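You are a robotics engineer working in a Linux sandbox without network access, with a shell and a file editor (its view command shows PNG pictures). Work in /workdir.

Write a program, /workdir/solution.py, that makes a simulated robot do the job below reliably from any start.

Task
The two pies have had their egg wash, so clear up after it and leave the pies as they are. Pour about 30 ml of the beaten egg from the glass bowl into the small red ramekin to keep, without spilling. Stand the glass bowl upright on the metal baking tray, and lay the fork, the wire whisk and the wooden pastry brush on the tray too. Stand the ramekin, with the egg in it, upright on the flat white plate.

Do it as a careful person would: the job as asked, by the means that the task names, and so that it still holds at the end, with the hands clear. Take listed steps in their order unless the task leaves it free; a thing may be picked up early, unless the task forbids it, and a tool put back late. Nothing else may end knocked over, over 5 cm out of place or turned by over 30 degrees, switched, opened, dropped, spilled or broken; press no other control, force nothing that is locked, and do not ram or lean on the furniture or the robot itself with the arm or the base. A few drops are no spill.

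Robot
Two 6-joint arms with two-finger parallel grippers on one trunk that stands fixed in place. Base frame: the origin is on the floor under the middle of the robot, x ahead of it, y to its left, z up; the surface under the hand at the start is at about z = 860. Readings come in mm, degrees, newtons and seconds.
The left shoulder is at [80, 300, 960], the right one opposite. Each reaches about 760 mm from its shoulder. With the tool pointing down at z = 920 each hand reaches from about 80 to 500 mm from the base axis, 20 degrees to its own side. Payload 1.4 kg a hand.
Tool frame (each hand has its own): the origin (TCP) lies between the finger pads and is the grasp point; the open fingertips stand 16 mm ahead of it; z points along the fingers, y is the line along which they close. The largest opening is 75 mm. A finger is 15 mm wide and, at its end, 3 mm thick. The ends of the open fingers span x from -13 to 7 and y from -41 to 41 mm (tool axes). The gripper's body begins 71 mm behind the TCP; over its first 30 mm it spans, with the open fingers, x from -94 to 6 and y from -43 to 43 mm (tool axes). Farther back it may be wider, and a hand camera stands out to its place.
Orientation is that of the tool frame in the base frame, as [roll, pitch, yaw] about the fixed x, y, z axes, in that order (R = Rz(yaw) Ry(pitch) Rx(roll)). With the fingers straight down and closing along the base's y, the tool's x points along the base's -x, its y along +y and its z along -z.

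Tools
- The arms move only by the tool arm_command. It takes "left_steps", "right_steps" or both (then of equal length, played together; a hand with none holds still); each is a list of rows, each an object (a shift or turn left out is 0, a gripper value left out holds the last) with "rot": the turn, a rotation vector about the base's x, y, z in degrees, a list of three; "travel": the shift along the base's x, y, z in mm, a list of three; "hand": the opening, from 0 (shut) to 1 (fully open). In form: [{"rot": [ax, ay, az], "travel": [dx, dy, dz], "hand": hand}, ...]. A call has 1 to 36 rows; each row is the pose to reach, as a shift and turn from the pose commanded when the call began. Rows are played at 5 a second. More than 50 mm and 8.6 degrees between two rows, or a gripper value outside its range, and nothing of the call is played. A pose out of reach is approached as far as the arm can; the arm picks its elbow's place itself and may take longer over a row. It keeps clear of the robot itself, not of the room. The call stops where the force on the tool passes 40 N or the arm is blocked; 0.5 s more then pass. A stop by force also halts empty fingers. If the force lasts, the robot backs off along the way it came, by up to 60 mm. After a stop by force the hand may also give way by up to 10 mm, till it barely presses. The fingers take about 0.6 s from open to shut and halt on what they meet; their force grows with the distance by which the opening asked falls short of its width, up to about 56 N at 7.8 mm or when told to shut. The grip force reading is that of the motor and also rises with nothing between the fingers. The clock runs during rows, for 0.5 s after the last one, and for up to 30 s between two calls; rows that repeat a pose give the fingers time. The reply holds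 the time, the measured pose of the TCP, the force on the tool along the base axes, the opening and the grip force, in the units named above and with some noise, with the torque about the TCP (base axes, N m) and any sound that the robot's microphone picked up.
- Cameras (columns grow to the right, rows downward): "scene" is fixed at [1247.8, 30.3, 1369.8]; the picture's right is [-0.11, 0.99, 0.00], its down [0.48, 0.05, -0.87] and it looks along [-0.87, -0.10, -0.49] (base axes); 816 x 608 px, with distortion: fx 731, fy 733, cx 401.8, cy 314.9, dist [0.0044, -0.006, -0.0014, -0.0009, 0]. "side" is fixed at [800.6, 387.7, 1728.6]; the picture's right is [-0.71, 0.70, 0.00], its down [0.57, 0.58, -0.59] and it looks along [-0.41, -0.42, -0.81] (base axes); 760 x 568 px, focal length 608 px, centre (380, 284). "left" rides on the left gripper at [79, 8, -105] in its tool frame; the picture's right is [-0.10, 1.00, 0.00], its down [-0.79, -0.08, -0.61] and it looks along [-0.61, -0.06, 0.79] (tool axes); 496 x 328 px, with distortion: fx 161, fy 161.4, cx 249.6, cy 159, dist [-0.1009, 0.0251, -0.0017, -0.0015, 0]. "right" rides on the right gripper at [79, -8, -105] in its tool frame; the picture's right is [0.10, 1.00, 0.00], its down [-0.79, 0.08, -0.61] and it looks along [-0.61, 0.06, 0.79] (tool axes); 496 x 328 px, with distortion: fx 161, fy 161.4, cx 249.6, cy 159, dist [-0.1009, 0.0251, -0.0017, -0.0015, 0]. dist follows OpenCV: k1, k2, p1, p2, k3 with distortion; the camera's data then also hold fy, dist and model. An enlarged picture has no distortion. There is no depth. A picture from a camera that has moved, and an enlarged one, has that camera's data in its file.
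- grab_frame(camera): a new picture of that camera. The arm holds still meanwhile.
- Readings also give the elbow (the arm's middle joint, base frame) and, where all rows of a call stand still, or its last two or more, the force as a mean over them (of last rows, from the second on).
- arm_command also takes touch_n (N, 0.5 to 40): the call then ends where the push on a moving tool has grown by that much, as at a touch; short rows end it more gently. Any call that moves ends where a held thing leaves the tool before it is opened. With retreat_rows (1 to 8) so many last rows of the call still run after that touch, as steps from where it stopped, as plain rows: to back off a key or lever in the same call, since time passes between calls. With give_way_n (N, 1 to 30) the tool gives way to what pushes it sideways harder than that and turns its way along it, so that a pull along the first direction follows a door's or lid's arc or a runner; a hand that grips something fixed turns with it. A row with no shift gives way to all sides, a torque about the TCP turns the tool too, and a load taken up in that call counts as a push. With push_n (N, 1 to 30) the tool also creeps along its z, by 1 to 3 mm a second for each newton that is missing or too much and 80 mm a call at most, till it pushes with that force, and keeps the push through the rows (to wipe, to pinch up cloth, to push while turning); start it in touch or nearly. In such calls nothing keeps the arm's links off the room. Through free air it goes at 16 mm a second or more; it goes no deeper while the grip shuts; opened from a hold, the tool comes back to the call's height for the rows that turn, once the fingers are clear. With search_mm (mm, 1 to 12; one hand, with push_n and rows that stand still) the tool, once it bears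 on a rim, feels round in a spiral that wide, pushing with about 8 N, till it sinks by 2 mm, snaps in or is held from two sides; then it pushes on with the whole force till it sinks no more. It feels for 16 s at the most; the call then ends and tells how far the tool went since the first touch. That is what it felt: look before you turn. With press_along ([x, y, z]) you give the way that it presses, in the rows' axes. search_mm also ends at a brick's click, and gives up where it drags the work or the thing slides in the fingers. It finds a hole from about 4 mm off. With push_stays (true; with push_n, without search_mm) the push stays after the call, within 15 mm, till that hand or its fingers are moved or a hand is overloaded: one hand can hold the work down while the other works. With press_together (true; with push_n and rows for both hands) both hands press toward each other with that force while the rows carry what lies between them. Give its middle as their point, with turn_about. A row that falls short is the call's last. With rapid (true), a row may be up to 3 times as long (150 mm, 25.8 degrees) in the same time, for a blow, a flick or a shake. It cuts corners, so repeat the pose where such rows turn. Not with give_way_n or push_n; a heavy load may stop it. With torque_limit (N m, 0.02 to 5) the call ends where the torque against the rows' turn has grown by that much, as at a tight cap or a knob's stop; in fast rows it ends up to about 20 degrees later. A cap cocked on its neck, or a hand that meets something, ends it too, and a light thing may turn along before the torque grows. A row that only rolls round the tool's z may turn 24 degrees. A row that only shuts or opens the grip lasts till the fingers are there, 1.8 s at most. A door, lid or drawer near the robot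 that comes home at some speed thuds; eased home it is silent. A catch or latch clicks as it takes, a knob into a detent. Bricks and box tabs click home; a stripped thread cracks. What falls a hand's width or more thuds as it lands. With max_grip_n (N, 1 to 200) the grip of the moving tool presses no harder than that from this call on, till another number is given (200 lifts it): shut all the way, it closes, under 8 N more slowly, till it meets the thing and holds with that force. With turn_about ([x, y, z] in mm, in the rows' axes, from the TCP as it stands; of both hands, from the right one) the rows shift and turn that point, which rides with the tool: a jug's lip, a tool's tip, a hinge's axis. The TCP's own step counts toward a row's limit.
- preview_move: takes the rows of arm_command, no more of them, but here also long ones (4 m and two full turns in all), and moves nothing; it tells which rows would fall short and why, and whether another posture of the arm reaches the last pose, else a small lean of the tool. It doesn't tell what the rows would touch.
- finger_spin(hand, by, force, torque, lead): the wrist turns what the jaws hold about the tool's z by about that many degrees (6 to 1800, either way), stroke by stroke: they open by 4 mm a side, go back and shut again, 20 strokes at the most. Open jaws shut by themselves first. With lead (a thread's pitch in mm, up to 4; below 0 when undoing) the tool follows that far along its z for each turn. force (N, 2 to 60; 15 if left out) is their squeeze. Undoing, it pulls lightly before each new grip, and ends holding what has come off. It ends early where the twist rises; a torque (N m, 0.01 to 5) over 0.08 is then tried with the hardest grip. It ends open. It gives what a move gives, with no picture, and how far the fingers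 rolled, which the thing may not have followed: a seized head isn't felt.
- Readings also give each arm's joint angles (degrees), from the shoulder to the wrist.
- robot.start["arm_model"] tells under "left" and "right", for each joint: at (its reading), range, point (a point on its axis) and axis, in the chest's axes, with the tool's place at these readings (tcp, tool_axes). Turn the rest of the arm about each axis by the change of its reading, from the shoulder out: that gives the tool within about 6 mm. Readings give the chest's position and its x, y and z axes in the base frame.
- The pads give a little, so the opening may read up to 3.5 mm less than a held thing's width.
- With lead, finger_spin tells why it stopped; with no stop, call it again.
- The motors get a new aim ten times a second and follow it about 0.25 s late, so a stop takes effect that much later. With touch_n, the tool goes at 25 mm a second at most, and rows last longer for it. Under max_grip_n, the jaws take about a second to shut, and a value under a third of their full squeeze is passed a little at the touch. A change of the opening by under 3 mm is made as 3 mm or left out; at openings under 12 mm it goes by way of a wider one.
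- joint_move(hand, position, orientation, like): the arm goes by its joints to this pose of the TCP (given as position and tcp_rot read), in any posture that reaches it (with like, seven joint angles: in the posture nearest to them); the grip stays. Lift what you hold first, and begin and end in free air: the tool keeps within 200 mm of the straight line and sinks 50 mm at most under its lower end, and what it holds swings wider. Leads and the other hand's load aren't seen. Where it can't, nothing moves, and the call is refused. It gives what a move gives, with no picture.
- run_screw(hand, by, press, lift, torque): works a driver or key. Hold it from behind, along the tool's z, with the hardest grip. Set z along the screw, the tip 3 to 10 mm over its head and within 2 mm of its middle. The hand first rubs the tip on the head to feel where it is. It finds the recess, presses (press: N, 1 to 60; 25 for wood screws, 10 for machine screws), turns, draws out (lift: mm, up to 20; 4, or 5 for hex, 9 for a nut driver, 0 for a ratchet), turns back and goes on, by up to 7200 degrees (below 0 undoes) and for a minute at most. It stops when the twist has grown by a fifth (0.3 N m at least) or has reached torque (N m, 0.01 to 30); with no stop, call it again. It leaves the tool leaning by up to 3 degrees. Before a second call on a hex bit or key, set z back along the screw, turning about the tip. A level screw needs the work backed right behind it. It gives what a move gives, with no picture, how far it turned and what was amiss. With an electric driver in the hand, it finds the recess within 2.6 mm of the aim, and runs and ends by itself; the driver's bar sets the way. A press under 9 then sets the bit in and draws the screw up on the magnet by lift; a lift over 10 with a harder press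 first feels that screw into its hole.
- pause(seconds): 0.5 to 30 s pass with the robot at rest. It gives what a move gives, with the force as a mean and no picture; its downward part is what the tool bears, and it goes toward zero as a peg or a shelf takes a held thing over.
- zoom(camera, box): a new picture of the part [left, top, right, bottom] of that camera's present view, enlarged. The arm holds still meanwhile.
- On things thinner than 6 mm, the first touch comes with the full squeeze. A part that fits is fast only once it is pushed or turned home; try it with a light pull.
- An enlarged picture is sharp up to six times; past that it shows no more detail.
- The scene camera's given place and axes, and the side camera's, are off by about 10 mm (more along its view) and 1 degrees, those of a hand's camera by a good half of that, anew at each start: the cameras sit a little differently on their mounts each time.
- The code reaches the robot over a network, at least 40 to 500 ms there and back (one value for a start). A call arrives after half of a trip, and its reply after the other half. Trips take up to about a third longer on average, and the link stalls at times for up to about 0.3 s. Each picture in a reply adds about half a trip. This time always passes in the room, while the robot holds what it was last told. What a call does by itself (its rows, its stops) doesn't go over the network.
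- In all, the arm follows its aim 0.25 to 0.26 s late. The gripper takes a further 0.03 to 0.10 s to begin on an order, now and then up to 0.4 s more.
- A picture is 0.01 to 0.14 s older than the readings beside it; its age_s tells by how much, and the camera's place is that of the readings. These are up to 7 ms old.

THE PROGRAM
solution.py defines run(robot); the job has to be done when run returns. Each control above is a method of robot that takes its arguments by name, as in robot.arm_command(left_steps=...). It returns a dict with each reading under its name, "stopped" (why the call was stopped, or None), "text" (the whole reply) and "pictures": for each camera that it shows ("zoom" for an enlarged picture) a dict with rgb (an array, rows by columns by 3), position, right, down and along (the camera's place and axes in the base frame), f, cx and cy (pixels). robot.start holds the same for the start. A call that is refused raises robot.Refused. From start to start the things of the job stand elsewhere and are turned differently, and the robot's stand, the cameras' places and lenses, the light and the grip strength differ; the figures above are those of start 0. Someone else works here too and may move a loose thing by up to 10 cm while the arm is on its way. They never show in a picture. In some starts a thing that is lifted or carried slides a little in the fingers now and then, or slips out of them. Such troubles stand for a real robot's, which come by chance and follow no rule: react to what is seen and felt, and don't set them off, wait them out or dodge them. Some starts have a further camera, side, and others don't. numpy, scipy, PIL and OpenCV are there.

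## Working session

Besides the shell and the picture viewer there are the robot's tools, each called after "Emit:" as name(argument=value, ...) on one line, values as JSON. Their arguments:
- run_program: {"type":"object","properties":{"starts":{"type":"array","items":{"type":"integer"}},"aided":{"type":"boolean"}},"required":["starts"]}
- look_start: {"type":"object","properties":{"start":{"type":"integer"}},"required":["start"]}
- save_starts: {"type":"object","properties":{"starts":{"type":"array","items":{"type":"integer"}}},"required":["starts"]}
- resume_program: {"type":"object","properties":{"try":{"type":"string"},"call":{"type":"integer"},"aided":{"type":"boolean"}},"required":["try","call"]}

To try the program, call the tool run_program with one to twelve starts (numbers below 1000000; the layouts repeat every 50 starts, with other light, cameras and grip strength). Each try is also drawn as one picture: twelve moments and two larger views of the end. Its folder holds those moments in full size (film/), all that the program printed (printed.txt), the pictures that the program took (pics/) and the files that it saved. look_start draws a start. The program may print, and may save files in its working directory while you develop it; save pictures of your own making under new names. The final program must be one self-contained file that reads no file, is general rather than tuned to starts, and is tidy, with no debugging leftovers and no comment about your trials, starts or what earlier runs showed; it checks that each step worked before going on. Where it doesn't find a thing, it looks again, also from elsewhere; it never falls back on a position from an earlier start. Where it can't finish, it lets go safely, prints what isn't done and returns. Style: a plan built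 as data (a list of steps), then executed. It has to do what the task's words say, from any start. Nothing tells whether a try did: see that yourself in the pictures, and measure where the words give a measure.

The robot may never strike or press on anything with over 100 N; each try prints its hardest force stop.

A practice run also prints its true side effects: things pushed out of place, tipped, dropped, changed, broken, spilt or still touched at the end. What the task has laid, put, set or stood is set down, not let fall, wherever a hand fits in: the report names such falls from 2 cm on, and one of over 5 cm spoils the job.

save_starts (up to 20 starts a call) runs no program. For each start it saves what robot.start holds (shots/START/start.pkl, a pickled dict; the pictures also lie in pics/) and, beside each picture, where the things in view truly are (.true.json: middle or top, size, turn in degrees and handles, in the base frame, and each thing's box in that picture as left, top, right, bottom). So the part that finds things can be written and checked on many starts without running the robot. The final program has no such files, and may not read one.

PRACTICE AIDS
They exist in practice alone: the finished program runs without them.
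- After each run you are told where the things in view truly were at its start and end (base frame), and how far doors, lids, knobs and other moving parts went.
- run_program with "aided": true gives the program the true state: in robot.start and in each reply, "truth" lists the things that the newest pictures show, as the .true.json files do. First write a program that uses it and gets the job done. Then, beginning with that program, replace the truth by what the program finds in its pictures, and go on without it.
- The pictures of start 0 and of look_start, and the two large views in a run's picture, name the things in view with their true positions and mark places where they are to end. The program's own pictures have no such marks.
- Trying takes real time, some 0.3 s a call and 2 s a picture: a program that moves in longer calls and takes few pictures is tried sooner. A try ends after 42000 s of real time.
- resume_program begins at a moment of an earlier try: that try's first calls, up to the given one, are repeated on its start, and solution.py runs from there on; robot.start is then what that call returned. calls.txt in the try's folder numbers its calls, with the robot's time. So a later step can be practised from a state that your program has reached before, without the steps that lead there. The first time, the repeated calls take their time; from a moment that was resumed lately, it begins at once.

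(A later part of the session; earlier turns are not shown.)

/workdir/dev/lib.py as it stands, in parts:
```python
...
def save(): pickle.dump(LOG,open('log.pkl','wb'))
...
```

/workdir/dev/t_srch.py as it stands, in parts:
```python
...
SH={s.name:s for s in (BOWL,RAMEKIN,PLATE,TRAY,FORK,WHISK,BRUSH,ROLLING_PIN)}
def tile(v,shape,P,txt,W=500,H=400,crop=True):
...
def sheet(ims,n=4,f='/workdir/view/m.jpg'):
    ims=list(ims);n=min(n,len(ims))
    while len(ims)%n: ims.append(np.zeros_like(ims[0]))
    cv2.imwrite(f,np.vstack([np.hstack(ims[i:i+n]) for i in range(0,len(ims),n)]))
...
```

```bash
cd /workdir && cat src/p5_kitchen.py src/p6_plan.py
```

```text
# ---------------------------------------------------------------------------------------------
# The kitchen: where things are, and how the hands get about among them
# ---------------------------------------------------------------------------------------------

WORK_AREA = np.array([[260.0, -450.0], [900.0, 480.0]])
NEAR_STRIP = 560.0
STRAY = 115.0
HANDS_APART = 260.0
OPEN_SPACE = np.array([330.0, 0.0])
SURVEY_POSES = [(330, 300, 1000, 10, 0, 0), (330, 180, 1040, 17, 0, 0), (360, 100, 980, 8, 55, 0),
                (400, 200, 985, 12, 90, 15), (400, 220, 1070, 35, 0, -20), (480, 100, 1040, 35, 0, 20),
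                (400, 60, 1020, 22, -40, 0), (560, 110, 1030, 42, 25, 0), (600, 130, 1000, 45, -50, 0),
                (280, 200, 1060, 22, 20, 10)]


def hand_points(opening):
    """Points all over a gripper, its camera and its wrist, in the tool frame."""
    fingers = [resampled(finger_points(opening, side)[chain], 9)
               for side in (-1, 1) for chain in ([5, 4, 3, 2], [0, 6], [1, 10, 7, 8], [3, 9])]
    palm = rounded_frame(52, 48, 8, -70, 14) - [43, 0, 0]
    camera = np.array(combinations([68, 84, 100], [-22, -7, 7, 22], [-98, -112, -126])).T
    wrist = [ring(46, z, 12) - [44, 0, 0] for z in (-120, -160, -200)]
    return np.vstack([*fingers, palm, camera, *wrist])


def box_round(points, margin):
    """The corners of an upright box round the points."""
    low, high = points.min(0) - [margin, margin, 4], points.max(0) + [margin, margin, 4]
    return np.array(combinations(*zip(low, high))).T


class Relief:
    """The heights of everything that stands in the way."""

    MARGINS = (3, 6, 12, 18)
    GRID = Grid((0, -800), (1100, 800), 3.0)

    def __init__(self, points):
        heights = np.zeros(self.GRID.xy.shape[:2], np.float32)
        np.maximum.at(heights, self.cells(points), points[:, 2])
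        discs = [cv2.getStructuringElement(cv2.MORPH_ELLIPSE, (2 * margin // 3 + 1,) * 2) for margin in self.MARGINS]
        self.layers = np.dstack([np.maximum(cv2.dilate(heights, disc) + margin, TABLE_Z - 3)
                                 for disc, margin in zip(discs, self.MARGINS)])

    def cells(self, points):
        cells = np.round((points[..., :2] - self.GRID.low) / self.GRID.step).astype(int)
        return tuple(np.moveaxis(np.clip(cells, 0, np.array(self.GRID.xy.shape[:2]) - 1), -1, 0))

    def clearance(self, poses, body):
        """The widest of the margins that a body keeps at each of the poses, or 0."""
        kept = []
        for part in np.array_split(poses, len(poses) * len(body) // 300000 + 1):
            points = apply(part, body)
            kept.append((points[..., 2:] > self.layers[self.cells(points)]).all(-2).sum(-1))
        return np.take((0, *self.MARGINS), np.concatenate(kept))


class Kitchen:
    """The robot and what it knows of its counter."""

    def __init__(self, robot):
        self.robot = robot
        self.arms = [Arm(robot, "left"), Arm(robot, "right")]
        self.scene = SceneCamera(robot, self.arms)
        self.poses = {}
        self.shunned = np.zeros((0, 3))
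        self.load = None
        self.egg_left, self.egg_poured = None, 0.0

    # -- getting about

    def relief(self, arm, *without):
        """What stands in this arm's way, the other arm included."""
        poses = {**self.poses, self.load.shape: self.load.pose} if self.load else self.poses
        bodies = [apply(pose, shape.body) for shape, pose in poses.items() if shape not in without]
        other = self.other(arm)
        forearm = (resampled(other.joints()[1:], 20)[:, None] + ring(40, 40, 12)).reshape(-1, 3)
        return Relief(np.vstack([self.shunned, *bodies, apply(other.pose, hand_points(other.opening)), forearm]))

    def ground(self, points):
        """The height of the counter, the tray or the plate under the points."""
        z = np.full(points.shape[:-1], TABLE_Z)
        if TRAY in self.poses:
            z += TRAY_FLOOR[2] * (np.abs(apply(inverse(self.poses[TRAY]), points)) < TRAY_FLOOR)[..., :2].all(-1)
        if PLATE in self.poses:
            z += np.interp(length((points - place(self.poses[PLATE]))[..., :2]), *zip(*PLATE_TOP), right=0)
        return z

    def other(self, arm):
        return self.arms[arm is self.arms[0]]

    def free_arms(self):
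        return [self.other(self.load.arm)] if self.load else self.arms

    def travel(self, arm, goal, speed=42.0, spin=7.5, opening=None):
        """Go to a pose by the lowest way that clears everything; what is carried stays level."""
        start, body, relief = arm.goal, hand_points(max(arm.opening, opening or 0)), self.relief(arm)
        loaded = arm not in self.free_arms()
        if loaded:
            body, relief = np.vstack([body, self.load.body]), self.relief(arm, self.load.shape)
        ways = []
        for bend, rise in itertools.product((0, 70, 140), range(0, 170, 12)):
            ends = [shift(z=max(min(start[2, 3], goal[2, 3]) + rise - pose[2, 3], 0)) @ pose for pose in (start, goal)]
            across = np.array(arm.joint_way(*ends))
            shares = np.linspace(0, 1, len(across) + 1)[1:]
            across[:, 2, 3] = np.interp(shares, (0, 1), [end[2, 3] for end in ends])
            across[:, :2, 3] += bend * np.sin(np.pi * shares)[:, None] * unit(OPEN_SPACE - across[:, :2, 3])
            across = levelled(across, *ends) if loaded else across
            way = np.array([*straight(start, ends[0], 12, 5), *across, *straight(ends[1], goal, 12, 5)])
            if arm.room(way).min() > min(arm.room(start) - 1, 0):
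                ways.append((relief.clearance(across[min(2, len(across) - 1):], body).min(), way))
                if ways[-1][0] == Relief.MARGINS[-1]:
                    break
        clearance, way = max(ways, key=lambda entry: entry[0], default=(0, None))
        if not clearance:
            raise Failure(f"the {arm.name} hand has no free way")
        arm.follow(way, speed, spin, opening)

    def rise(self, arm, z):
        """Go straight up to a height, as far as the arm reaches."""
        way = np.array(straight(arm.goal, shift(z=max(z - arm.goal[2, 3], 0)) @ arm.goal, 5, 5))
        way = way[np.minimum.accumulate(arm.room(way)) > 2]
        if len(way):
            arm.follow(way, speed=15)

    def park(self, arm):
        spot = arm.facing(200, arm.side * 300, 1060, 30)
        if length(place(arm.pose) - place(spot)) > 30:
            self.travel(arm, spot)

    # -- looking

    def calibrate(self):
        hand_views = [[], []]
        for arm in self.arms:
            self.rise(arm, TABLE_Z + 100)
        for offset in (0, 35):
            for arm, views in zip(self.arms, hand_views):
                for x, y, z, pitch, roll, tilt in SURVEY_POSES:
                    pose = arm.facing(x, (y - offset) * arm.side, z, pitch + offset / 5, roll * arm.side,
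                                      tilt * arm.side)
                    arm.follow(arm.joint_way(arm.goal, pose), 42, 7.5, FULL_OPENING)
                    views.append(arm.look())
                self.park(arm)
            scene_views = [self.scene.look(box_round(np.array([[x, y, TABLE_Z]]), 150))
                           for x, y in ((450, -300), (450, 0), (450, 300), (700, 100))]
            counts = Survey(self.arms, hand_views, self.scene, scene_views).solve()
            if min(part.sum() for part in np.split(counts, np.cumsum([len(v) for v in hand_views]))) > 30:
                return
        raise Failure("the cameras could not be calibrated")

    def vantage(self, arm, points, earlier):
        """A tool pose from which the camera sees the points from above, unlike in the earlier views."""
        x, y, z, pitch, roll = combinations(range(200, 601, 50), arm.side * np.arange(-50, 351, 50), (1000, 1040),
                                            range(0, 46, 9), range(-60, 61, 20))
        tools = arm.facing(x, y, z, pitch, roll)
        tools = tools[arm.room(tools) > 5]
        tools = tools[self.relief(arm).clearance(tools, hand_points(FULL_OPENING + 50)) > 12]
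        tools = tools[arm.side * (tools[:, 1, 3] - self.other(arm).pose[1, 3]) > HANDS_APART]
        shown, rays = arm.sight(tools, some(points, 80))
        worth = (shown * unit(rays)[..., 2]).mean(1) * shown.mean(1)
        for view in earlier:
            worth *= np.clip(length(place(tools @ arm.mount) - place(view.pose)) / 110, 0, 1)
        return tools[worth.argmax()]

    def scan(self, arm, points, margin):
        """A sharp overhead view of the points and their surroundings, from where the hand is."""
        eye = place(arm.pose @ arm.camera_mount())
        cast = eye + (points - eye) * np.minimum((eye[2] - TABLE_Z) / np.maximum(eye[2] - points[:, 2:], 1), 2.5)
        low, high = cast[:, :2].min(0) - margin, cast[:, :2].max(0) + margin
        counts = np.ceil((high - low) / 190)
        tile = np.array(combinations(*[np.linspace(-0.04, 1.04, 7)] * 2)).T
        views = []
        for corner in zip(*combinations(*map(np.arange, counts))):
            patch = np.c_[low + (corner + tile) * (high - low) / counts, np.full(len(tile), TABLE_Z)]
            shown = arm.sight(arm.pose[None], patch)[0][0]
            if shown.mean() > 0.1:
                views.append(arm.look(patch if shown.mean() > 0.5 else patch[shown]))
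        return overhead(views or [arm.look()], low, high)

    def spots(self, shape, low, high):
        """Where a thing may lie between two corners of the work area."""
        grid = Grid(np.maximum(low, WORK_AREA[0]), np.minimum(high, WORK_AREA[1]), shape.search_step)
        spots = grid.points(TABLE_Z).reshape(-1, 3)
        if shape not in (TRAY, PLATE):
            spots[:, 2] = self.ground(spots)
        return spots

    def spots_near(self, shape, reach):
        centre = place(self.poses[shape])[:2]
        return self.spots(shape, centre - reach, centre + reach)

    def candidates(self, shape, views, spots):
        """Search for a thing. The edges of other things do not count toward a utensil."""
        if shape in UTENSILS:
            others = np.vstack([apply(pose, other.body) for other, pose in self.poses.items() if other is not shape])
            views = [view.without(others, 3) for view in views]
        return search(shape, views, spots, [self.poses[shape]] if shape in self.poses else [])

    def recognise(self, shape, views, spots):
        """Note the thing's pose if the views show it on one of the spots.

        It takes less to confirm a thing in its place than to find it in a new one."""
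        poses, merits = self.candidates(shape, views, spots)
        expected = shape in self.poses and shape.apart(poses[0], self.poses[shape]) < 12
        if merits[0] < shape.enough * (0.65 if expected else 1):
            return False
        self.poses[shape] = poses[0]
        return True

    def look_over(self, points, margin, earlier=()):
        """Take the nearest free hand to a good place and scan the points from there."""
        arm = min(self.free_arms(), key=lambda arm: length(points.mean(0) - arm.linkage.base))
        if not self.load:
            self.park(self.other(arm))
        self.travel(arm, self.vantage(arm, points, earlier), opening=FULL_OPENING)
        return self.scan(arm, points, margin)

    def find(self, shape):
        """Look for a thing round where it was last seen, then all over, each time from two places."""
        (near, right), (far, left) = WORK_AREA
        regions = [self.spots_near(shape, STRAY)] if shape in self.poses else []
        regions += [self.spots(shape, (x0, y0), (x1, y1)) for x0, x1 in ((near, NEAR_STRIP), (NEAR_STRIP, far))
                    for y0, y1 in ((right, 20), (-20, left))]
        for spots in regions:
            views = [self.look_over(spots, shape.radius)]
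            likeliest = search(shape, views, spots)[0][0]
            views.append(self.look_over(apply(likeliest, shape.body), 60, views))
            if any(self.recognise(shape, chosen, spots) for chosen in (views, views[1:])):
                return
        raise Failure(f"the {shape.name} was not found")

    def glance(self, shape):
        """Bring a thing's pose up to date by the scene camera. Returns how far it has moved."""
        before = self.poses[shape]
        for reach in (12, STRAY):
            view = self.scene.look(box_round(apply(before, shape.body), reach))
            if self.recognise(shape, [view], self.spots_near(shape, reach)):
                break
        else:
            self.find(shape)
        return length(place(self.poses[shape]) - place(before))

    def take_stock(self):
        """Find all the things. Beside and behind the tray stand others, which the hands shun."""
        (near, right), (_, left) = WORK_AREA
        distant = self.scene.look()
        close = [self.look_over(Grid((near + 40, y0), (NEAR_STRIP - 40, y1), 20).points(TABLE_Z).reshape(-1, 3), 80)
                 for y0, y1 in ((-40, left - 100), (right + 60, 20))]
        for shape in (TRAY, PLATE, RAMEKIN, ROLLING_PIN):
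            self.recognise(shape, [distant, *close], self.spots(shape, *WORK_AREA))
        if TRAY not in self.poses:
            self.find(TRAY)
        tray, cells = apply(self.poses[TRAY], TRAY.body), Relief.GRID.points(TABLE_Z).reshape(-1, 3)
        beside = (cells[:, 0] > tray[:, 0].min() + 25) & (cells[:, 1] < tray[:, 1].min() - 8)
        behind = (cells[:, 0] > tray[:, 0].max()) & (cells[:, 1] < tray[:, 1].max())
        self.shunned = np.vstack([cells[beside] + 180 * UP, cells[behind] + 50 * UP])
        for shape in (BOWL, BRUSH, WHISK, FORK):
            self.recognise(shape, close, self.spots(shape, (near, right), (NEAR_STRIP, left)))
        for shape in (PLATE, RAMEKIN, BOWL, BRUSH, WHISK, FORK):
            if shape not in self.poses:
                self.find(shape)


def levelled(way, start, goal):
    """The poses of a way, tipped so that the vertical passes evenly through the tool from start to goal."""
    shares = np.linspace(0, 1, len(way) + 1)[1:, None]
    vertical = np.einsum("nij,nj->ni", way[:, :3, :3], unit(start[2, :3] * (1 - shares) + goal[2, :3] * shares))
    tips = unit(np.cross(vertical, UP)) * np.degrees(np.arccos(np.clip(vertical[:, 2:], -1, 1)))
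    return np.array([nudged(pose, [0, 0, 0, *tip]) for pose, tip in zip(way, tips)])
# ---------------------------------------------------------------------------------------------
# Choosing how to hold a thing and where to set it down
# ---------------------------------------------------------------------------------------------

@dataclass
class Grip:
    """The ways to hold a thing."""

    holds: np.ndarray   # tool poses in the thing's frame
    costs: np.ndarray   # how awkward each of them is
    opening: float      # of the fingers as they come down
    widths: tuple       # least and greatest opening with the thing between the fingers
    weight: float       # of the thing, in newtons
    hands: tuple = ("left", "right")


def wall_grip(radius, height, flare, depth, weight, sides, hands):
    """One finger inside a vessel and one outside, leaning along its wall."""
    side, pitch = combinations(sides, range(30, 66, 5))
    ahead = depth * np.tan(np.radians(pitch)) / 2 - 5
    holds = (shift(0, side * radius, height) @ turn("x", -side * flare) @ shift(ahead, 0, -depth) @ turn("y", -pitch)
             @ FINGERS_DOWN @ shift(-2, 0, -FINGER_LEAD))
    return Grip(holds, ((pitch - 40) / 15) ** 2, 30, (1.5, 14), weight, hands)


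def handle_grip(shape, point, opening, widths, weight):
    """The fingers on both sides of a point of a handle, their tips just above the counter."""
    flip, pitch = combinations((0, 180), range(-20, 46, 13))
    x, _, z = apply(shape.rest, point)
    tools = shift(x, 0, z) @ turn("z", flip) @ turn("y", -pitch) @ FINGERS_DOWN @ shift(2, 0, z - FINGER_LEAD - 4)
    return Grip(inverse(shape.rest) @ off_the_ground(tools, opening, 0), (pitch / 35) ** 2, opening, widths, weight)


def off_the_ground(tools, opening, ground):
    """The tool poses, raised where the fingers would reach into the ground."""
    lowest = apply(tools, np.vstack([finger_points(opening, side) for side in (-1, 1)]))[..., 2].min(-1)
    return shift(z=np.maximum(ground + 0.5 - lowest, 0)) @ tools


def backed_off(tools, distance):
    """The tool poses drawn up and back along the fingers."""
    return shift(*np.moveaxis(distance * unit(UP - tools[..., :3, 2]), -1, 0)) @ tools


GRIPS = {BOWL: wall_grip(56, 54, 12, 22, 1.9, [1], ("left",)),
         RAMEKIN: wall_grip(42, 46, 0, 23, 2.6, [1, -1], ("left", "right")),
         FORK: handle_grip(FORK, [-30, 0, 8], 30, (2, 20), 0.3),
         WHISK: handle_grip(WHISK, [-55, 0, 0], 40, (14, 27), 0.7),
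         BRUSH: handle_grip(BRUSH, [4, 0, 0], 32, (7, 23), 0.2)}
HOVER = 70.0


@dataclass
class Load:
    """A thing in a hand."""

    shape: Shape
    arm: Arm
    hold: np.ndarray

    @property
    def pose(self):
        return self.arm.pose @ inverse(self.hold)

    @property
    def body(self):
        return apply(inverse(self.hold), self.shape.body)

    def felt(self):
        least, greatest = GRIPS[self.shape].widths
        return least < self.arm.opening < greatest


@dataclass
class Transfer:
    """A way to take a thing from its pose at the start to its pose at the end."""

    cost: float
    load: Load
    start: np.ndarray
    end: np.ndarray


def effort(arm, relief, tools, opening, leeway):
    """The cost of tool poses, from their room to the joints' limits and to other things."""
    room = np.minimum(arm.room(tools), arm.room(backed_off(tools, leeway)))
    room = np.minimum(room, arm.room(shift(z=leeway / 2) @ tools) + 1)
    costs = np.where(room > 2, (np.maximum(14 - room, 0) / 7) ** 2, np.inf)
    costs[room > 2] += crowding(relief.clearance(tools[room > 2], hand_points(opening)))
    return costs


def crowding(clearance):
    return np.interp(clearance, (0, *Relief.MARGINS), (60, 6, 2, 0.5, 0))


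def places_on_tray(kitchen, shape, arm):
    """Poses in which the thing lies wholly on the tray's floor, and their costs."""
    tray, upright = kitchen.poses[TRAY], shape.round_about == "z"
    x, y, yaw = combinations(np.arange(-168, 169, 14), np.arange(-98, 99, 14), np.arange(0, 360, 15))
    poses = shape.lying(x, y, yaw, TRAY_FLOOR[2])
    body = some(shape.body, 400)
    poses = tray @ poses[(np.abs(apply(poses, body)) < TRAY_FLOOR - 2 * (not upright))[..., :2].all((1, 2))]
    costs = crowding(kitchen.relief(arm, shape).clearance(poses, body))
    poses, costs = poses[costs < 50], costs[costs < 50]
    if upright:
        distances = length(place(poses) - arm.linkage.base)
        return poses, costs + (distances - distances.min(initial=np.inf)) / 15
    rolls = np.array([0, -15, 15, -30, 30])
    return ((poses[:, None] @ turn("x", rolls)).reshape(-1, 4, 4),
            (costs[:, None] + (rolls / (25 if shape.round_about else 12)) ** 2).ravel())


def places_on_plate(kitchen, shape, arm):
    """Poses in which a vessel stands on the plate, from its middle toward the arm, and their costs."""
    centre = place(kitchen.poses[PLATE])
    off, yaw = combinations(np.arange(0, 53, 4), np.arange(0, 360, 10))
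    foot = length(shape.body[shape.body[:, 2] < 1, :2]).max()
    outer, inner = (np.interp(np.abs(off + side * foot), *zip(*PLATE_TOP)) for side in (1, -1))
    poses = (shift(*centre) @ turn("z", heading(arm.linkage.base - centre)) @ shift(off, 0, (outer + inner) / 2)
             @ turn("y", -np.degrees((outer - inner) / (2 * foot))) @ turn("z", yaw))
    return poses, (off / 12) ** 2


def transfers(kitchen, shape, support):
    """The ways to get a thing onto the support, the cheapest first."""
    grip, found = GRIPS[shape], []
    held = kitchen.load if kitchen.load and kitchen.load.shape is shape else None
    for arm in [held.arm] if held else [arm for arm in kitchen.arms if arm.name in grip.hands]:
        relief = kitchen.relief(arm, shape)
        ends, end_costs = (places_on_tray if support is TRAY else places_on_plate)(kitchen, shape, arm)
        starts = kitchen.poses[shape] @ turn("z", np.arange(0, 360, 10 if shape.round_about == "z" else 360))
        for hold, hold_cost in [(held.hold, 0)] if held else zip(grip.holds, grip.costs):
            start_costs = np.zeros(1) if held else effort(arm, relief, starts @ hold, grip.opening, HOVER)
            if start_costs.min() < np.inf:
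                tools = off_the_ground(ends @ hold, grip.opening, kitchen.ground(place(ends)))
                costs = hold_cost + start_costs.min() + end_costs + effort(arm, relief, tools, grip.opening, 40)
                found += [Transfer(costs[i], Load(shape, arm, hold), starts[start_costs.argmin()], ends[i])
                          for i in np.flatnonzero(costs < np.inf)]
    if not found:
        raise Failure(f"no hand reaches both the {shape.name} and a free place on the {support.name}")
    return sorted(found, key=lambda transfer: transfer.cost)


def claim(transfer):
    """Discs (x, y, radius) that cover a laid utensil and the fingers beside it."""
    body = transfer.load.shape.body
    along = np.linspace(body[:, 0].min() + 5, body[:, 0].max() - 5, 14)
    widths = [np.abs(body[np.abs(body[:, 0] - x) < 6, 1]).max() for x in along]
    centres = apply(transfer.end, np.outer([*along, transfer.load.hold[0, 3]], [1, 0, 0]))
    return np.c_[centres[:, :2], [*widths, GRIPS[transfer.load.shape].opening / 2 + 6]]


def is_on(kitchen, shape, support):
    """Whether the thing was last seen wholly on the support."""
    points = apply(inverse(kitchen.poses[support]) @ kitchen.poses[shape], shape.body)[:, :2]
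    return (np.abs(points) < TRAY_FLOOR[:2] + 12).all() if support is TRAY else length(points).max() < PLATE.radius + 3


def choose_transfer(kitchen, shape, support):
    """The best way to get a thing onto the support that leaves room for the utensils that come later."""
    later = [each for each in UTENSILS if each is not shape and not is_on(kitchen, each, TRAY)]
    if shape not in UTENSILS or not later:
        return transfers(kitchen, shape, support)[0]
    choices = []
    for each in (shape, *later):
        ways = transfers(kitchen, each, support)
        ends, costs = np.array([way.end for way in ways]), np.array([way.cost for way in ways])
        choices.append([ways[i] for i in distinct(each, ends, -costs, 120, 22)])
    claims = [np.array([claim(way) for way in ways]) for ways in choices]
    picks = np.ix_(*[range(len(ways)) for ways in choices])
    total = sum(np.array([way.cost for way in ways])[pick] for ways, pick in zip(choices, picks))
    for i, j in itertools.combinations(range(len(choices)), 2):
        a, b = claims[i][:, None, :, None], claims[j][None, :, None]
        gaps = (length(a[..., :2] - b[..., :2]) - a[..., 2] - b[..., 2]).min((2, 3))
        total = total + crowding(gaps - 3)[picks[i], picks[j]]
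    return choices[0][np.unravel_index(total.argmin(), total.shape)[0]]
```

```bash
cd /workdir && cat src/p7_steps.py; cat solution.py; cat dev/devrun.py; cat dev/exp_all.py; cat dev/n.sh; cat dev/ed.py
```

```text
# ---------------------------------------------------------------------------------------------
# Picking up and setting down
# ---------------------------------------------------------------------------------------------

def approach(kitchen, transfer):
    """Bring the open hand close over a thing, looking at it twice on the way down.

    Returns the tool pose that takes it, or None if it is no longer where it was."""
    shape, arm = transfer.load.shape, transfer.load.arm
    expected, tool = kitchen.poses[shape], transfer.start @ transfer.load.hold
    kitchen.travel(arm, backed_off(tool, HOVER), opening=FULL_OPENING)
    for distance in (HOVER, HOVER / 2):
        arm.line(backed_off(tool, distance), speed=12)
        view = kitchen.scan(arm, apply(expected, shape.body), 40)
        if not kitchen.recognise(shape, [view], kitchen.spots_near(shape, 50)):
            arm.line(backed_off(tool, HOVER), speed=12)
            kitchen.find(shape)
            return None
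        if shape.apart(kitchen.poses[shape], expected) > 15:
            arm.line(backed_off(tool, HOVER), speed=12)
            return None
        tool = kitchen.poses[shape] @ inverse(expected) @ transfer.start @ transfer.load.hold
    return tool


def pick_up(kitchen, shape, choose):
    """Take a thing in the way that choose() gives. Returns that transfer."""
    for _ in range(5):
        transfer = choose()
        load, arm, grip = transfer.load, transfer.load.arm, GRIPS[shape]
        kitchen.park(kitchen.other(arm))
        tool = approach(kitchen, transfer)
        if tool is not None:
            break
    else:
        raise Failure(f"the {shape.name} could not be made out from close by")
    arm.line(backed_off(tool, HOVER / 2 - 3), speed=5, opening=grip.opening)
    arm.line(tool, speed=8)
    arm.settle()
    arm.grip(0)
    kitchen.load = load
    arm.weight, arm.weight_at = grip.weight * load.felt(), load.body.mean(0)
    arm.line(shift(z=18) @ tool, speed=6)
    arm.settle(tolerance=3)
    check_load(kitchen)
    return transfer


def check_load(kitchen):
    if not kitchen.load.felt():
        raise Failure(f"the {kitchen.load.shape.name} is not in the hand")


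def set_down(kitchen, end):
    load = kitchen.load
    arm, grip = load.arm, GRIPS[load.shape]
    tool = off_the_ground(end @ load.hold, arm.opening + 6, kitchen.ground(place(end)))
    kitchen.travel(arm, shift(z=20) @ tool, speed=20, spin=6)
    arm.settle()
    check_load(kitchen)
    arm.line(shift(z=-1) @ tool, speed=6)
    arm.weight = 0.0
    arm.line(shift(z=-2) @ tool)
    arm.grip(arm.opening + 9)
    arm.line(off_the_ground(tool, grip.opening, kitchen.ground(place(end)) + 2), opening=grip.opening)
    kitchen.poses[load.shape], kitchen.load = end, None
    arm.line(backed_off(tool, HOVER), speed=12)


def put(kitchen, shape, support):
    def choose():
        return choose_transfer(kitchen, shape, support)

    kitchen.glance(support)
    transfer = choose() if kitchen.load else pick_up(kitchen, shape, choose)
    set_down(kitchen, transfer.end)
    kitchen.park(transfer.load.arm)


def seen_on(kitchen, shape, support):
    kitchen.glance(support)
    kitchen.glance(shape)
    return is_on(kitchen, shape, support)


# ---------------------------------------------------------------------------------------------
# Pouring
# ---------------------------------------------------------------------------------------------

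# Millilitres in the bowl; radius and height of their surface; the tilt at which the bowl just keeps them.
FILLS, FILL_RADII, FILL_LEVELS, FILL_TILTS = np.array([
    (0, 22, 4.5, 78), (6.5, 28, 7.7, 64), (14.4, 32, 10.7, 56.7), (21.5, 34.6, 12.7, 52.7), (31.1, 37.26, 15.1, 48.7),
    (44.4, 39.8, 17.9, 44.3), (48.7, 40.5, 18.8, 43), (70, 43.5, 22.6, 37.5), (110, 47.5, 28.8, 28.5)]).T


def egg_in_bowl(view, bowl):
    """Millilitres in the upright bowl, from the size of the egg's surface, and how clearly its edge shows."""
    eggy = blur(view.rgb, 1.0) @ np.float32([1, 1, -1])
    best, spokes = np.array([0.0, 0.0, 35.0]), ring(1, 0, 90)
    for step, count, gap in ((1.5, 9, 2.0), (0.5, 4, 1.0), (0.1, 6, 0.4)):
        tried = best + np.array(combinations(*[step * np.arange(-count, count + 1)] * 3)).T
        centres = apply(bowl, np.outer(np.interp(tried[:, 2], FILL_RADII, FILL_LEVELS), UP)) + tried * [1, 1, 0]
        inside, outside = (view.sample(eggy, view.project(centres[:, None] + (tried[:, 2:, None] + off) * spokes))
                           for off in (-gap, gap))
        scores = np.tanh((inside - outside) / 60).mean(1)
        best = tried[scores.argmax()]
    found = centres[scores.argmax()] - place(view.pose)
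    radius = best[2] * length(found - best * [1, 1, 0]) / length(found)
    return np.interp(radius, FILL_RADII, FILLS), scores.max()


def gauge_bowl(kitchen):
    load = kitchen.load
    view = kitchen.scene.look(box_round(apply(load.pose, BOWL.body), 8))
    return egg_in_bowl(view, load.pose)[0]


def pouring_poses(ramekin, yaw, tilts):
    """The bowl tilted away from the grip, with its lip low over the ramekin."""
    poses = turn("z", yaw) @ shift(0, -10) @ turn("x", np.array(tilts, float)) @ shift(0, 57, -54)
    body = apply(poses, BOWL.body)
    needed = np.interp(length(body[..., :2]), (25, 35, 60, 80), (45, 55, 55, 32))
    return shift(*place(ramekin)) @ shift(z=(needed - body[..., 2]).max(-1)) @ poses


def pouring_side(kitchen, load):
    """The cost and the yaw of the easiest way to pour with this hold."""
    ramekin, relief = kitchen.poses[RAMEKIN], kitchen.relief(load.arm, BOWL)
    ahead = heading(place(ramekin) - load.arm.linkage.base)
    ways = []
    for yaw in range(-40, 61, 10):
        tools = pouring_poses(ramekin, ahead + yaw, range(0, 71, 10)) @ load.hold
        ways.append((effort(load.arm, relief, tools, 5, 10).max() + (yaw / 40) ** 2, ahead + yaw))
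    return min(ways)


def choose_bowl_hold(kitchen):
    """A way to take the bowl that serves both to pour and to stand it on the tray."""
    ways = {way.load.hold.tobytes(): way for way in reversed(transfers(kitchen, BOWL, TRAY))}
    return min(ways.values(), key=lambda way: way.cost + pouring_side(kitchen, way.load)[0])


def bring_over_ramekin(kitchen):
    """Hold the bowl upright at the ramekin, ready to tilt. Returns its yaw."""
    load = kitchen.load
    for _ in range(5):
        cost, yaw = pouring_side(kitchen, load)
        if cost > 50:
            raise Failure("the ramekin is out of reach for pouring")
        tool = pouring_poses(kitchen.poses[RAMEKIN], yaw, 0) @ load.hold
        if length(difference(load.arm.goal, tool)) > 8:
            kitchen.travel(load.arm, shift(z=10) @ tool, speed=20, spin=6)
        load.arm.line(tool, speed=6)
        load.arm.settle()
        check_load(kitchen)
        if kitchen.glance(RAMEKIN) < 6:
            return yaw
    raise Failure("the ramekin does not stay in its place")


def tip_bowl(kitchen, yaw, tilt):
    """Tilt the bowl, slowly where the egg runs, let it drain, and right it again."""
    load = kitchen.load
    tilts = np.linspace(0, tilt, 30)
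    way = pouring_poses(kitchen.poses[RAMEKIN], yaw, tilts) @ load.hold
    dry = tilts < np.interp(kitchen.egg_left, FILLS, FILL_TILTS) - 8
    load.arm.follow(way[dry], 15, 3)
    load.arm.settle()
    if load.felt() and kitchen.glance(RAMEKIN) < 6:
        load.arm.follow(way[~dry], 15, 0.7)
        load.arm.rest(3)
    load.arm.follow(way[tilts < lean(load.pose)][::-1], 15, 3)
    load.arm.rest(1)


def pour_egg(kitchen, millilitres):
    if not kitchen.load:
        pick_up(kitchen, BOWL, lambda: choose_bowl_hold(kitchen))
    tilt, bias = None, 0.0
    for _ in range(8):
        yaw = bring_over_ramekin(kitchen)
        before, kitchen.egg_left = kitchen.egg_left, gauge_bowl(kitchen)
        if tilt is not None:
            kitchen.egg_poured += before - kitchen.egg_left
            bias = tilt - np.interp(kitchen.egg_left, FILLS, FILL_TILTS)
        missing = millilitres - kitchen.egg_poured
        if missing < 2 or kitchen.egg_left < 2:
            return
        share = 0.65 if tilt is None else 1.0
        tilt = np.interp(kitchen.egg_left - share * missing, FILLS, FILL_TILTS) + bias
        tip_bowl(kitchen, yaw, tilt)
    raise Failure("the egg does not run")


def egg_is_kept(kitchen, millilitres):
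    return kitchen.egg_poured > 0.8 * millilitres


# ---------------------------------------------------------------------------------------------
# The plan
# ---------------------------------------------------------------------------------------------

@dataclass
class Step:
    text: str
    act: callable
    check: callable
    arguments: tuple


PLAN = [Step("pour 30 ml of egg into the ramekin", pour_egg, egg_is_kept, (30,)),
        Step("stand the glass bowl on the tray", put, seen_on, (BOWL, TRAY)),
        Step("lay the fork on the tray", put, seen_on, (FORK, TRAY)),
        Step("lay the whisk on the tray", put, seen_on, (WHISK, TRAY)),
        Step("lay the pastry brush on the tray", put, seen_on, (BRUSH, TRAY)),
        Step("stand the ramekin on the plate", put, seen_on, (RAMEKIN, PLATE))]


def run(robot):
    kitchen = Kitchen(robot)
    kitchen.calibrate()
    kitchen.take_stock()
    for step in PLAN:
        step.act(kitchen, *step.arguments)
import sys; sys.path.insert(0,'/workdir/dev')
import devrun, exp_all as m
def run(robot): devrun.go(robot,m.main)
"""dev-only instrumentation around sol"""
import sol,os,time
from sol import *; from harness import *
NAMES={BOWL:'glass bowl',RAMEKIN:'ramekin',PLATE:'side plate',TRAY:'baking tray',FORK:'fork',WHISK:'whisk',BRUSH:'pastry brush',ROLLING_PIN:'rolling pin'}
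MID={BOWL:27.5,RAMEKIN:23,FORK:6}
K=[None];SAVE=[]
def key(robot): return '/workdir/cache/%.1f_%.1f.pkl'%tuple(robot.start['pictures']['scene']['position'][:2])
_cal=Kitchen.calibrate
def calibrate(k):
    K[0]=k;f=key(k.robot)
    if os.path.exists(f) and not os.path.exists('/workdir/cache/OFF'):
        c=pickle.load(open(f,'rb'));k.scene.lens.pose=c[2]
        for a,x in zip(k.arms,c): a.calibration=x;k.rise(a,960);k.park(a)
    else:
        _cal(k);pickle.dump([a.calibration for a in k.arms]+[k.scene.lens.pose],open(f,'wb'))
Kitchen.calibrate=calibrate
_solve=Survey.solve
def solve(s):
    c=_solve(s);note('survey',c);return c
Survey.solve=solve
def lite(v):
    v=copy.copy(v);v.rgb=np.clip(v.rgb+.5,0,255).astype(np.uint8) if v.rgb.dtype!=np.uint8 else v.rgb;v.clear=v.clear.copy();return v
CHEAT=[os.path.exists('/workdir/cache/CHEAT')];GAUGE=np.zeros(3);TR={}
def truepose(k,shape):
    tr=k.robot.true(NAMES[shape])
    if not tr: return None
    c=np.array(tr['centre'])+GAUGE
    return shape.lying(c[0],c[1],tr['yaw'] if shape.round_about!='z' else 0,TABLE_Z if shape in(TRAY,PLATE) else float(k.ground(c)))
_cand=Kitchen.candidates
def cand(k,shape,views,spots):
    t=time.time();P,m=_cand(k,shape,views,spots);tr=k.robot.true(NAMES[shape])
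    if shape is RAMEKIN and shape not in k.poses and tr: GAUGE[:2]=(place(P[0])-tr['centre'])[:2]
    T=truepose(k,shape);e=None if T is None else (shape.apart(T,P[0]) if shape in UTENSILS else length(place(T)-place(P[0])))
    note('search',shape.name,len(views),'scene' if views[0].pose[0,3]>900 else 'hand',len(spots),m.round(2).tolist(),'' if m[0]>=shape.enough else 'LOW',place(P[0]),round(heading(P[0][:3,0])),'err',e and round(e),'WRONG' if e and e>15 else '','%.0fs'%(time.time()-t))
    SAVE.append(('search',len(REC),shape.name,[lite(v) for v in views],spots[[0,-1]],P,m,T,{s.name:p for s,p in k.poses.items()}))
    if CHEAT[0] and T is not None and shape is not ROLLING_PIN and (e>15 or m[0]<shape.enough):
        return (P[:1] if e<=15 else T[None]),np.ones(1)
    return P,m
Kitchen.candidates=cand
def state(tag):
    k=K[0];l=k.load
    if l:
        tr=k.robot.true(NAMES[l.shape]);P=l.pose
        note('  ',tag,l.shape.name,'open',l.arm.opening,'lag',difference(l.arm.goal,l.arm.pose)[:3],'F',k.robot.last.get(l.arm.name+'_force'),'lean %.0f'%lean(P),
             tr and ('err',(apply(P,[0,0,MID.get(l.shape,0)])-tr['centre']).round().tolist(),'tilt',tr['tilt'],'z',tr['centre'][2]))
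_play=Arm.play
def play(a,aims,opening=None,**o):
    r=_play(a,aims,opening,**o)
    if K[0] and K[0].load and K[0].load.arm is a and len(aims)>2: state('move%d'%len(aims))
    return r
Arm.play=play
_choose=sol.choose_transfer
def choose(k,shape,*a):
    t=time.time();r=_choose(k,shape,*a);T=r.end@r.load.hold
    note('choose',shape.name,r.load.arm.name,'cost %.1f'%r.cost,'lean %.0f/%.0f'%(180-lean(r.start@r.load.hold),180-lean(T)),'end',place(r.end),round(heading(r.end[:3,0])),'room %.0f'%r.load.arm.room(T),'%.0fs'%(time.time()-t));return r
sol.choose_transfer=choose
_egg=sol.egg_in_bowl
def egg(v,P):
    r=_egg(v,P);note('egg',r);SAVE.append(('egg',len(REC),lite(v),P,r));return r
sol.egg_in_bowl=egg
def say(*a): note('PRINT',*a);print(*a)
sol.print=say
_F=Failure.__init__
def F(s,*a): note('FAILURE',*a);_F(s,*a)
Failure.__init__=F
def go(robot,fn):
    SAVE.clear()
    try: wrap(robot,fn)
    finally: pickle.dump(SAVE,open('save.pkl','wb'))
from devrun import *
_cl=sol.check_load
def cl(k):
    l=k.load;b=box_round(apply(l.pose,l.shape.body),12)
    SAVE.append(('inhand',len(REC),l.shape.name,[lite(l.arm.look(apply(l.pose,l.shape.body*1.3))),lite(k.scene.look(b))],l.arm.pose,l.pose[None],[0],k.robot.true(NAMES[l.shape])));state('check');_cl(k)
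sol.check_load=cl
_tip=sol.tip_bowl
def tip(k,yaw,t): note('tip',round(yaw),round(t,1),'poured %.1f'%k.egg_poured);_tip(k,yaw,t)
sol.tip_bowl=tip
def main(robot):
    sol.run(robot);k=K[0];note('POURED %.1f'%k.egg_poured)
    for s in (BOWL,FORK,WHISK,BRUSH,RAMEKIN):
        k.recognise(s,[k.scene.look(box_round(apply(k.poses[s],s.body),15))],k.spots_near(s,20))
#!/usr/bin/env bash
pat=${2:-"LOW|WRONG|!!|FAIL|POURED|Error|PRINT"}
for d in /workdir/runs/$1*; do echo "== $(basename $d)"; grep -E "$pat" $d/notes.txt | sed 's/np.float..//g; s/ F None//; s/\.0,/,/g; s/\.0\]/]/g'"; s/'//g" | cut -c1-${3:-150}; done
def sub(f,a,b):
    f='/workdir/'+f;s=open(f).read(); assert s.count(a)==1,(f,s.count(a),a); open(f,'w').write(s.replace(a,b))
def between(f,a,z,b):
    f='/workdir/'+f;s=open(f).read(); assert s.count(a)==1,(f,s.count(a),a); i=s.index(a);j=s.index(z,i) if z else len(s); open(f,'w').write(s[:i]+b+s[j:])
```

```bash
cd /workdir && cat dev/harness.py; cat dev/t_calls.py; cat dev/t_srch.py; ls dev; ls runs/015_start2 runs/015_start2/film; tail -22 runs/015_start2/notes.txt | cut -c1-220; tail -5 runs/015_start2/calls.txt | cut -c1-300
```

```text
"""dev-only: records calls, replies and notes"""
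import pickle,sys,time,traceback,numpy as np,cv2
np.set_printoptions(suppress=True,precision=1,linewidth=200)
REC=[];NOTE=[]
def note(*a): NOTE.append(f'[{len(REC)}] '+' '.join(str(x) for x in a))
def slim(r):
    r=dict(r)
    r['pictures']={k:dict(p,rgb=cv2.imencode('.png',p['rgb'])[1]) for k,p in (r.get('pictures') or {}).items()}
    return r
def fat(r):
    r=dict(r)
    r['pictures']={k:dict(p,rgb=cv2.imdecode(p['rgb'],1)) for k,p in (r.get('pictures') or {}).items()}
    return r
class Rec:
    def __init__(s,robot): s.r=robot;s.start=robot.start;s.Refused=robot.Refused;s.last=robot.start
    def __getattr__(s,n):
        def f(**kw):
            r=getattr(s.r,n)(**kw); REC.append((n,kw,slim(r))); s.last=r
            if r.get('stopped') or 'out of reach' in r['text'] or 'sound' in r['text'] or 'heard' in r['text']:
                note('!!',n,r.get('stopped'),[l for l in r['text'].split('\n') if 'reach' in l or 'sound' in l or 'heard' in l])
            return r
        return f
    def true(s,name):
        for r in [s.last]+[x[2] for x in REC[::-1]]+[s.start]:
            for t in r.get('truth') or []:
                if t['name']==name: return t
def wrap(robot,fn):
    REC.clear();NOTE.clear()
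    try: fn(Rec(robot))
    except Exception: 
        note(traceback.format_exc()); print(traceback.format_exc()[-120:])
    finally:
        pickle.dump((slim(robot.start),REC),open('rec.pkl','wb')); open('notes.txt','w').write('\n'.join(NOTE)+'\n')
class Replay:
    class Refused(Exception): pass
        st,s.rec=pickle.load(open(path+'/rec.pkl','rb')); s.start=fat(st); s.i=0; s.last=s.start
    def __getattr__(s,n):
        def f(**kw):
            m,k,r=s.rec[s.i]; s.i+=1
            assert m==n and k.get('camera')==kw.get('camera'),('replay diverged',s.i,m,n)
            s.last=r; REC.append((m,k,r))
            return fat(r)
        return f
    true=Rec.true
import sys; sys.path.insert(0,'/workdir/dev')
from harness import *
run,a,b=sys.argv[1],int(sys.argv[2]),int(sys.argv[3]);names=sys.argv[4:]
st,rec=pickle.load(open(f'/workdir/runs/{run}/rec.pkl','rb'))
for i in range(a,min(b,len(rec))):
    n,kw,r=rec[i];h='left' if 'left_steps' in kw else 'right' if 'right_steps' in kw else None
    tr=[(t['name'][:5],[int(x) for x in t['centre']],t.get('yaw'),t.get('tilt')) for t in r.get('truth') or [] if any(x in t['name'] for x in names)]
    print(i+1,n[:5],h and (h[0],len(kw[h+'_steps']),r['clock'],r[h+'_position'],r[h+'_opening'],r[h+'_force']) or kw.get('camera'),*tr)
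import sys,pickle; sys.path.insert(0,'/workdir/dev')
from sol import *
SH={s.name:s for s in (BOWL,RAMEKIN,PLATE,TRAY,FORK,WHISK,BRUSH,ROLLING_PIN)}
def tile(v,shape,P,txt,W=500,H=400,crop=True):
    im=np.clip(v.rgb,0,255).astype(np.uint8)[...,::-1].copy()
    im=(255*(im/255.)**.75).astype(np.uint8)
    im[v.clear==0]=im[v.clear==0]//2+np.array([60,0,0],np.uint8)
    px=v.project(apply(P[0],shape.body));lo,hi=px.min(0),px.max(0);c=(lo+hi)/2
    k=min(W/(hi[0]-lo[0]),H/(hi[1]-lo[1]))/1.25
    if not crop: c=v.size/2;k=min(W/v.size[0],H/v.size[1])
    M=np.array([[k,0,W/2-k*c[0]],[0,k,H/2-k*c[1]]]);im=cv2.warpAffine(cv2.GaussianBlur(im,(0,0),max(.3,.4/k)),M,(W,H))
    for T,col in list(zip(P,[(0,255,0),(0,0,255)]))[:1]:
        a,b=shape.edge_ends(shape.toward(T,place(v.pose)),place(v.pose))
        for p in v.project((a+b)/2)*k+M[:,2]: cv2.circle(im,tuple(np.round(p).astype(int)),1,col,-1)
    cv2.putText(im,txt,(4,16),0,.5,(0,255,255),1);return im
def sheet(ims,n=4,f='/workdir/view/m.jpg'):
    ims=list(ims);n=min(n,len(ims))
    while len(ims)%n: ims.append(np.zeros_like(ims[0]))
    cv2.imwrite(f,np.vstack([np.hstack(ims[i:i+n]) for i in range(0,len(ims),n)]))
if __name__=='__main__':
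    ims=[]
    for arg in sys.argv[1:]:
        run,calls=arg.split(':');calls=calls.split(',')
        for s in pickle.load(open('/workdir/runs/'+run+'/save.pkl','rb')):
            if s[0] in('search','held') and (str(s[1]) in calls or f'{s[1]}{s[2][:2]}' in calls):
                for v in s[3]: ims.append(tile(v,SH[s[2]],s[5],f'{run} {s[1]} {s[2]} {np.round(s[6],2)}'))
    sheet(ims)
__pycache__
build.sh
devrun.py
dv.py
ed.py
exp_all.py
exp_model.py
exp_pour.py
exp_survey.py
exp_tiles.py
fitmodel.py
gt.py
gtposes.pkl
harness.py
kin.py
lib.py
map.pkl
mkmap.py
mont.py
n.sh
reach.py
s2.py
sol.py
summ.py
t_avg.py
t_bowl.py
t_bowl2.py
t_calls.py
t_find.py
t_find2.py
t_find3.py
t_lag.py
t_lag2.py
t_level.py
t_pourview.py
t_rect.py
t_replay.py
t_srch.py
t_vol.py
test_calib.py
tips.py
vis.py
runs/015_start2:
calls.txt
film
film.png
notes.txt
pics
printed.txt
rec.pkl
save.pkl
solution.py

runs/015_start2/film:
00_0s.png
01_16s.png
02_59s.png
03_79s.png
04_93s.png
05_118s.png
06_138s.png
07_168s.png
08_191s.png
09_224s.png
10_257s.png
11_295s.png
    ~~~~~~~^^^^^^^
  File "/workdir/dev/sol.py", line 1574, in run
    step.act(kitchen, *step.arguments)
    ~~~~~~~~^^^^^^^^^^^^^^^^^^^^^^^^^^
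  File "/workdir/dev/sol.py", line 1426, in put
    set_down(kitchen, transfer.end)
    ~~~~~~~~^^^^^^^^^^^^^^^^^^^^^^^
  File "/workdir/dev/sol.py", line 1408, in set_down
    kitchen.travel(arm, shift(z=20) @ tool, speed=20, spin=6)
    ~~~~~~~~~~~~~~^^^^^^^^^^^^^^^^^^^^^^^^^^^^^^^^^^^^^^^^^^^
  File "/workdir/dev/sol.py", line 1016, in travel
    arm.follow(way, speed, spin, opening)
    ~~~~~~~~~~^^^^^^^^^^^^^^^^^^^^^^^^^^^
  File "/workdir/dev/sol.py", line 421, in follow
    self.play([self.aim_for(angles) for angles in np.transpose(rows)], opening)
    ~~~~~~~~~^^^^^^^^^^^^^^^^^^^^^^^^^^^^^^^^^^^^^^^^^^^^^^^^^^^^^^^^^^^^^^^^^^
  File "/workdir/dev/devrun.py", line 48, in play
    r=_play(a,aims,opening,**o)
  File "/workdir/dev/sol.py", line 411, in play
    raise Stopped(f"the {self.name} hand was stopped on its way")
sol.Stopped: the left hand was stopped on its way

190 289.4 s arm_command
191 291.5 s arm_command
192 291.6 s zoom
193 291.9 s zoom
194 294.7 s arm_command
```

View /workdir/start0/pics/000_scene.png

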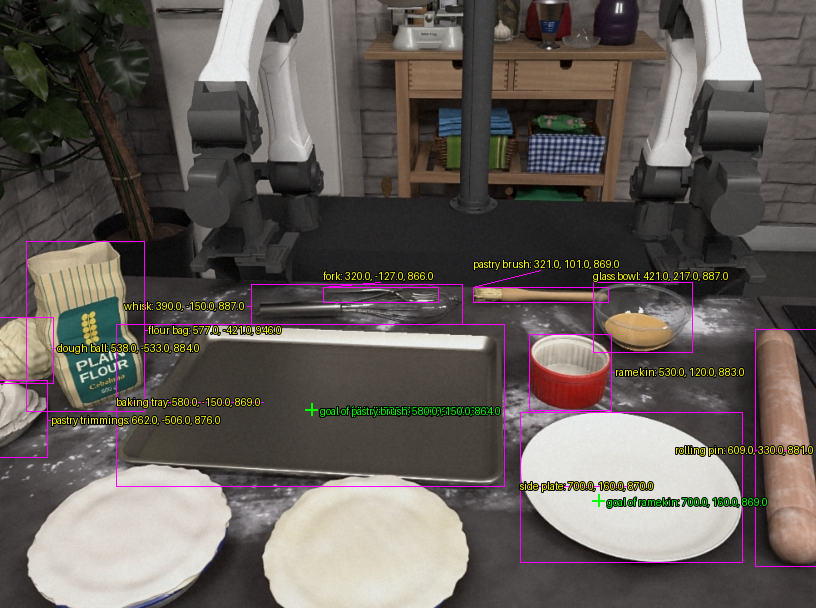

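```bash
cd /workdir && python3 dev/t_calls.py 015_start2 184 196 ramekin; grep -E "ramekin" runs/015_start2/notes.txt | tail -8 | sed 's/np.float..//g' | cut -c1-200; python3 - <<'P'
import pickle,numpy as np
np.set_printoptions(suppress=True,precision=1,linewidth=200)
st,rec=pickle.load(open('/workdir/runs/015_start2/rec.pkl','rb'))
n,kw,r=rec[-1]
for row in kw['left_steps'][:10]: print(np.array(row['travel']),np.array(row['rot']))
print(r['text'][:1500])
P
```

```text
185 arm_c ('l', 2, 282.7, [503.2, 99.1, 912.9], 30.4, [0.1, -0.5, 1.6]) ('ramek', [508, 135, 883], -26.0, 0)
186 arm_c ('l', 7, 284.8, [516.4, 100.2, 883.1], 30.4, [-5.0, 1.9, -0.2]) ('ramek', [508, 135, 883], -26.0, 0)
187 arm_c ('l', 2, 285.8, [517.6, 99.3, 882.6], 30.4, [-2.5, 1.1, 1.4]) ('ramek', [508, 135, 883], -26.0, 0)
188 arm_c ('l', 2, 286.9, [517.7, 98.4, 882.9], 30.4, [-0.9, -0.2, 2.2]) ('ramek', [508, 135, 883], -26.0, 0)
189 arm_c ('l', 2, 288.0, [518.4, 98.9, 882.6], 30.4, [1.9, -2.7, 0.7]) ('ramek', [508, 135, 883], -26.0, 0)
190 arm_c ('l', 3, 289.4, [519.3, 100.3, 884.9], 10.7, [-0.8, -0.9, 3.0]) ('ramek', [506, 133, 884], -22.0, 2)
191 arm_c ('l', 7, 291.5, [518.0, 101.0, 899.2], 9.6, [0.9, -0.9, -5.9]) ('ramek', [507, 133, 896], -25.0, 4)
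192 zoom left ('ramek', [507, 133, 896], -25.0, 4)
193 zoom scene ('ramek', [507, 133, 896], -25.0, 4)
194 arm_c ('l', 16, 294.7, [601.7, 84.4, 949.3], 0.0, [0.1, -0.8, 0.1]) ('ramek', [550, 93, 883], -88.0, 0)
[63] search ramekin 1 scene 25 [0.66]  [517.5 137.6 860. ] 0 err 1  0s
[67] search ramekin 1 scene 25 [0.75]  [517.1 137.4 860. ] 0 err 1  0s
[77] search ramekin 1 scene 25 [0.69]  [517.5 137.4 860. ] 0 err 1  0s
[169] choose ramekin left cost 64.7 lean 60/60 end [747.6 164.2 869.3] -31 room 8 0s
[177] search ramekin 1 hand 400 [0.34, 0.25] LOW [518.5 135.7 860. ] 0 err 1  0s
[184] search ramekin 1 hand 400 [0.33, 0.26, 0.21] LOW [519.7 137.9 860. ] 0 err 3  0s
[191]    move7 ramekin open 9.6 lag [ 1.4  1.6 -0.3] F [0.9, -0.9, -5.9] lean 0 ('err', [14.0, 7.0, 5.0], 'tilt', 4, 'z', 896.0)
[193]    check ramekin open 9.6 lag [ 1.4  1.6 -0.3] F None lean 0 ('err', [14.0, 7.0, 5.0], 'tilt', 4, 'z', 896.0)
[-0.   0.1  5. ] [ 0. -0. -0.]
[-0.2  0.3 15.1] [ 0. -0. -0.]
[ 5.2 -0.7 23.8] [ 0.5  0.  -0.9]
[24.5 -5.5 17.4] [ 0.8  0.6 -3. ]
[44.2 -9.4 18.7] [ 0.7  0.4 -5.2]
[ 64.  -12.   20.1] [ 0.6  0.2 -7.5]
[ 84.  -13.3  21.5] [ 0.5 -0.  -9.9]
[103.9 -13.1  23. ] [  0.5  -0.3 -12.5]
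[123.6 -11.2  24.5] [  0.5  -0.5 -15.3]
[142.9  -7.4  26. ] [  0.5  -0.7 -18.2]
clock: 294.7
left_position: [601.7, 84.4, 949.3]
left_tcp_rot: [-178.8, 60.6, 172.1]
left_force: [0.1, -0.8, 0.1]
left_wrist_torque: [0.01, 0.0, -0.01]
left_opening: 0.0
left_gripper_force: 44.6
left_joint angles: [24.9, 31.8, 0.0, 89.9, -1.4, 103.6, 8.5]
left_elbow: [203.9, 233.0, 1184.0]
right_position: [192.8, -304.6, 1065.5]
right_tcp_rot: [-177.5, 30.8, -178.8]
right_force: [0.4, -0.5, 0.6]
right_wrist_torque: [0.05, -0.05, 0.04]
right_opening: 31.9
right_gripper_force: 0.1
right_joint angles: [1.2, -43.3, 0.0, 112.8, 79.6, 92.5, 0.0]
right_elbow: [-101.1, -303.1, 1152.1]
left joints allow a turn about the tool's z of: [120.0, -110.0]
chest position: [0.3, -0.0, 959.9]
chest axes: [[1.0, 0.0, 0.0], [0.0, 1.0, 0.0], [0.0, 0.0, 1.0]]
stopped in row 7 (left hand): the held thing left the tool; the commanded pose is now the measured one
```

```bash
cd /workdir && cat > dev/t_inhand.py <<'P'
import sys,pickle; sys.path.insert(0,'/workdir/dev')
from t_srch import *
ims=[]
name=sys.argv[1]
for run in sys.argv[2:]:
    for s in pickle.load(open('/workdir/runs/'+run+'/save.pkl','rb')):
        if s[0]=='inhand' and name in s[2]:
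            for v in s[3]: ims.append(tile(v,SH[s[2]],s[5],f'{run} {s[1]} {s[2]}',W=400,H=320))
sheet(ims)
P
python3 dev/t_inhand.py ramekin 015_start2 015_start0 015_start3
```

```text
(no output)
```

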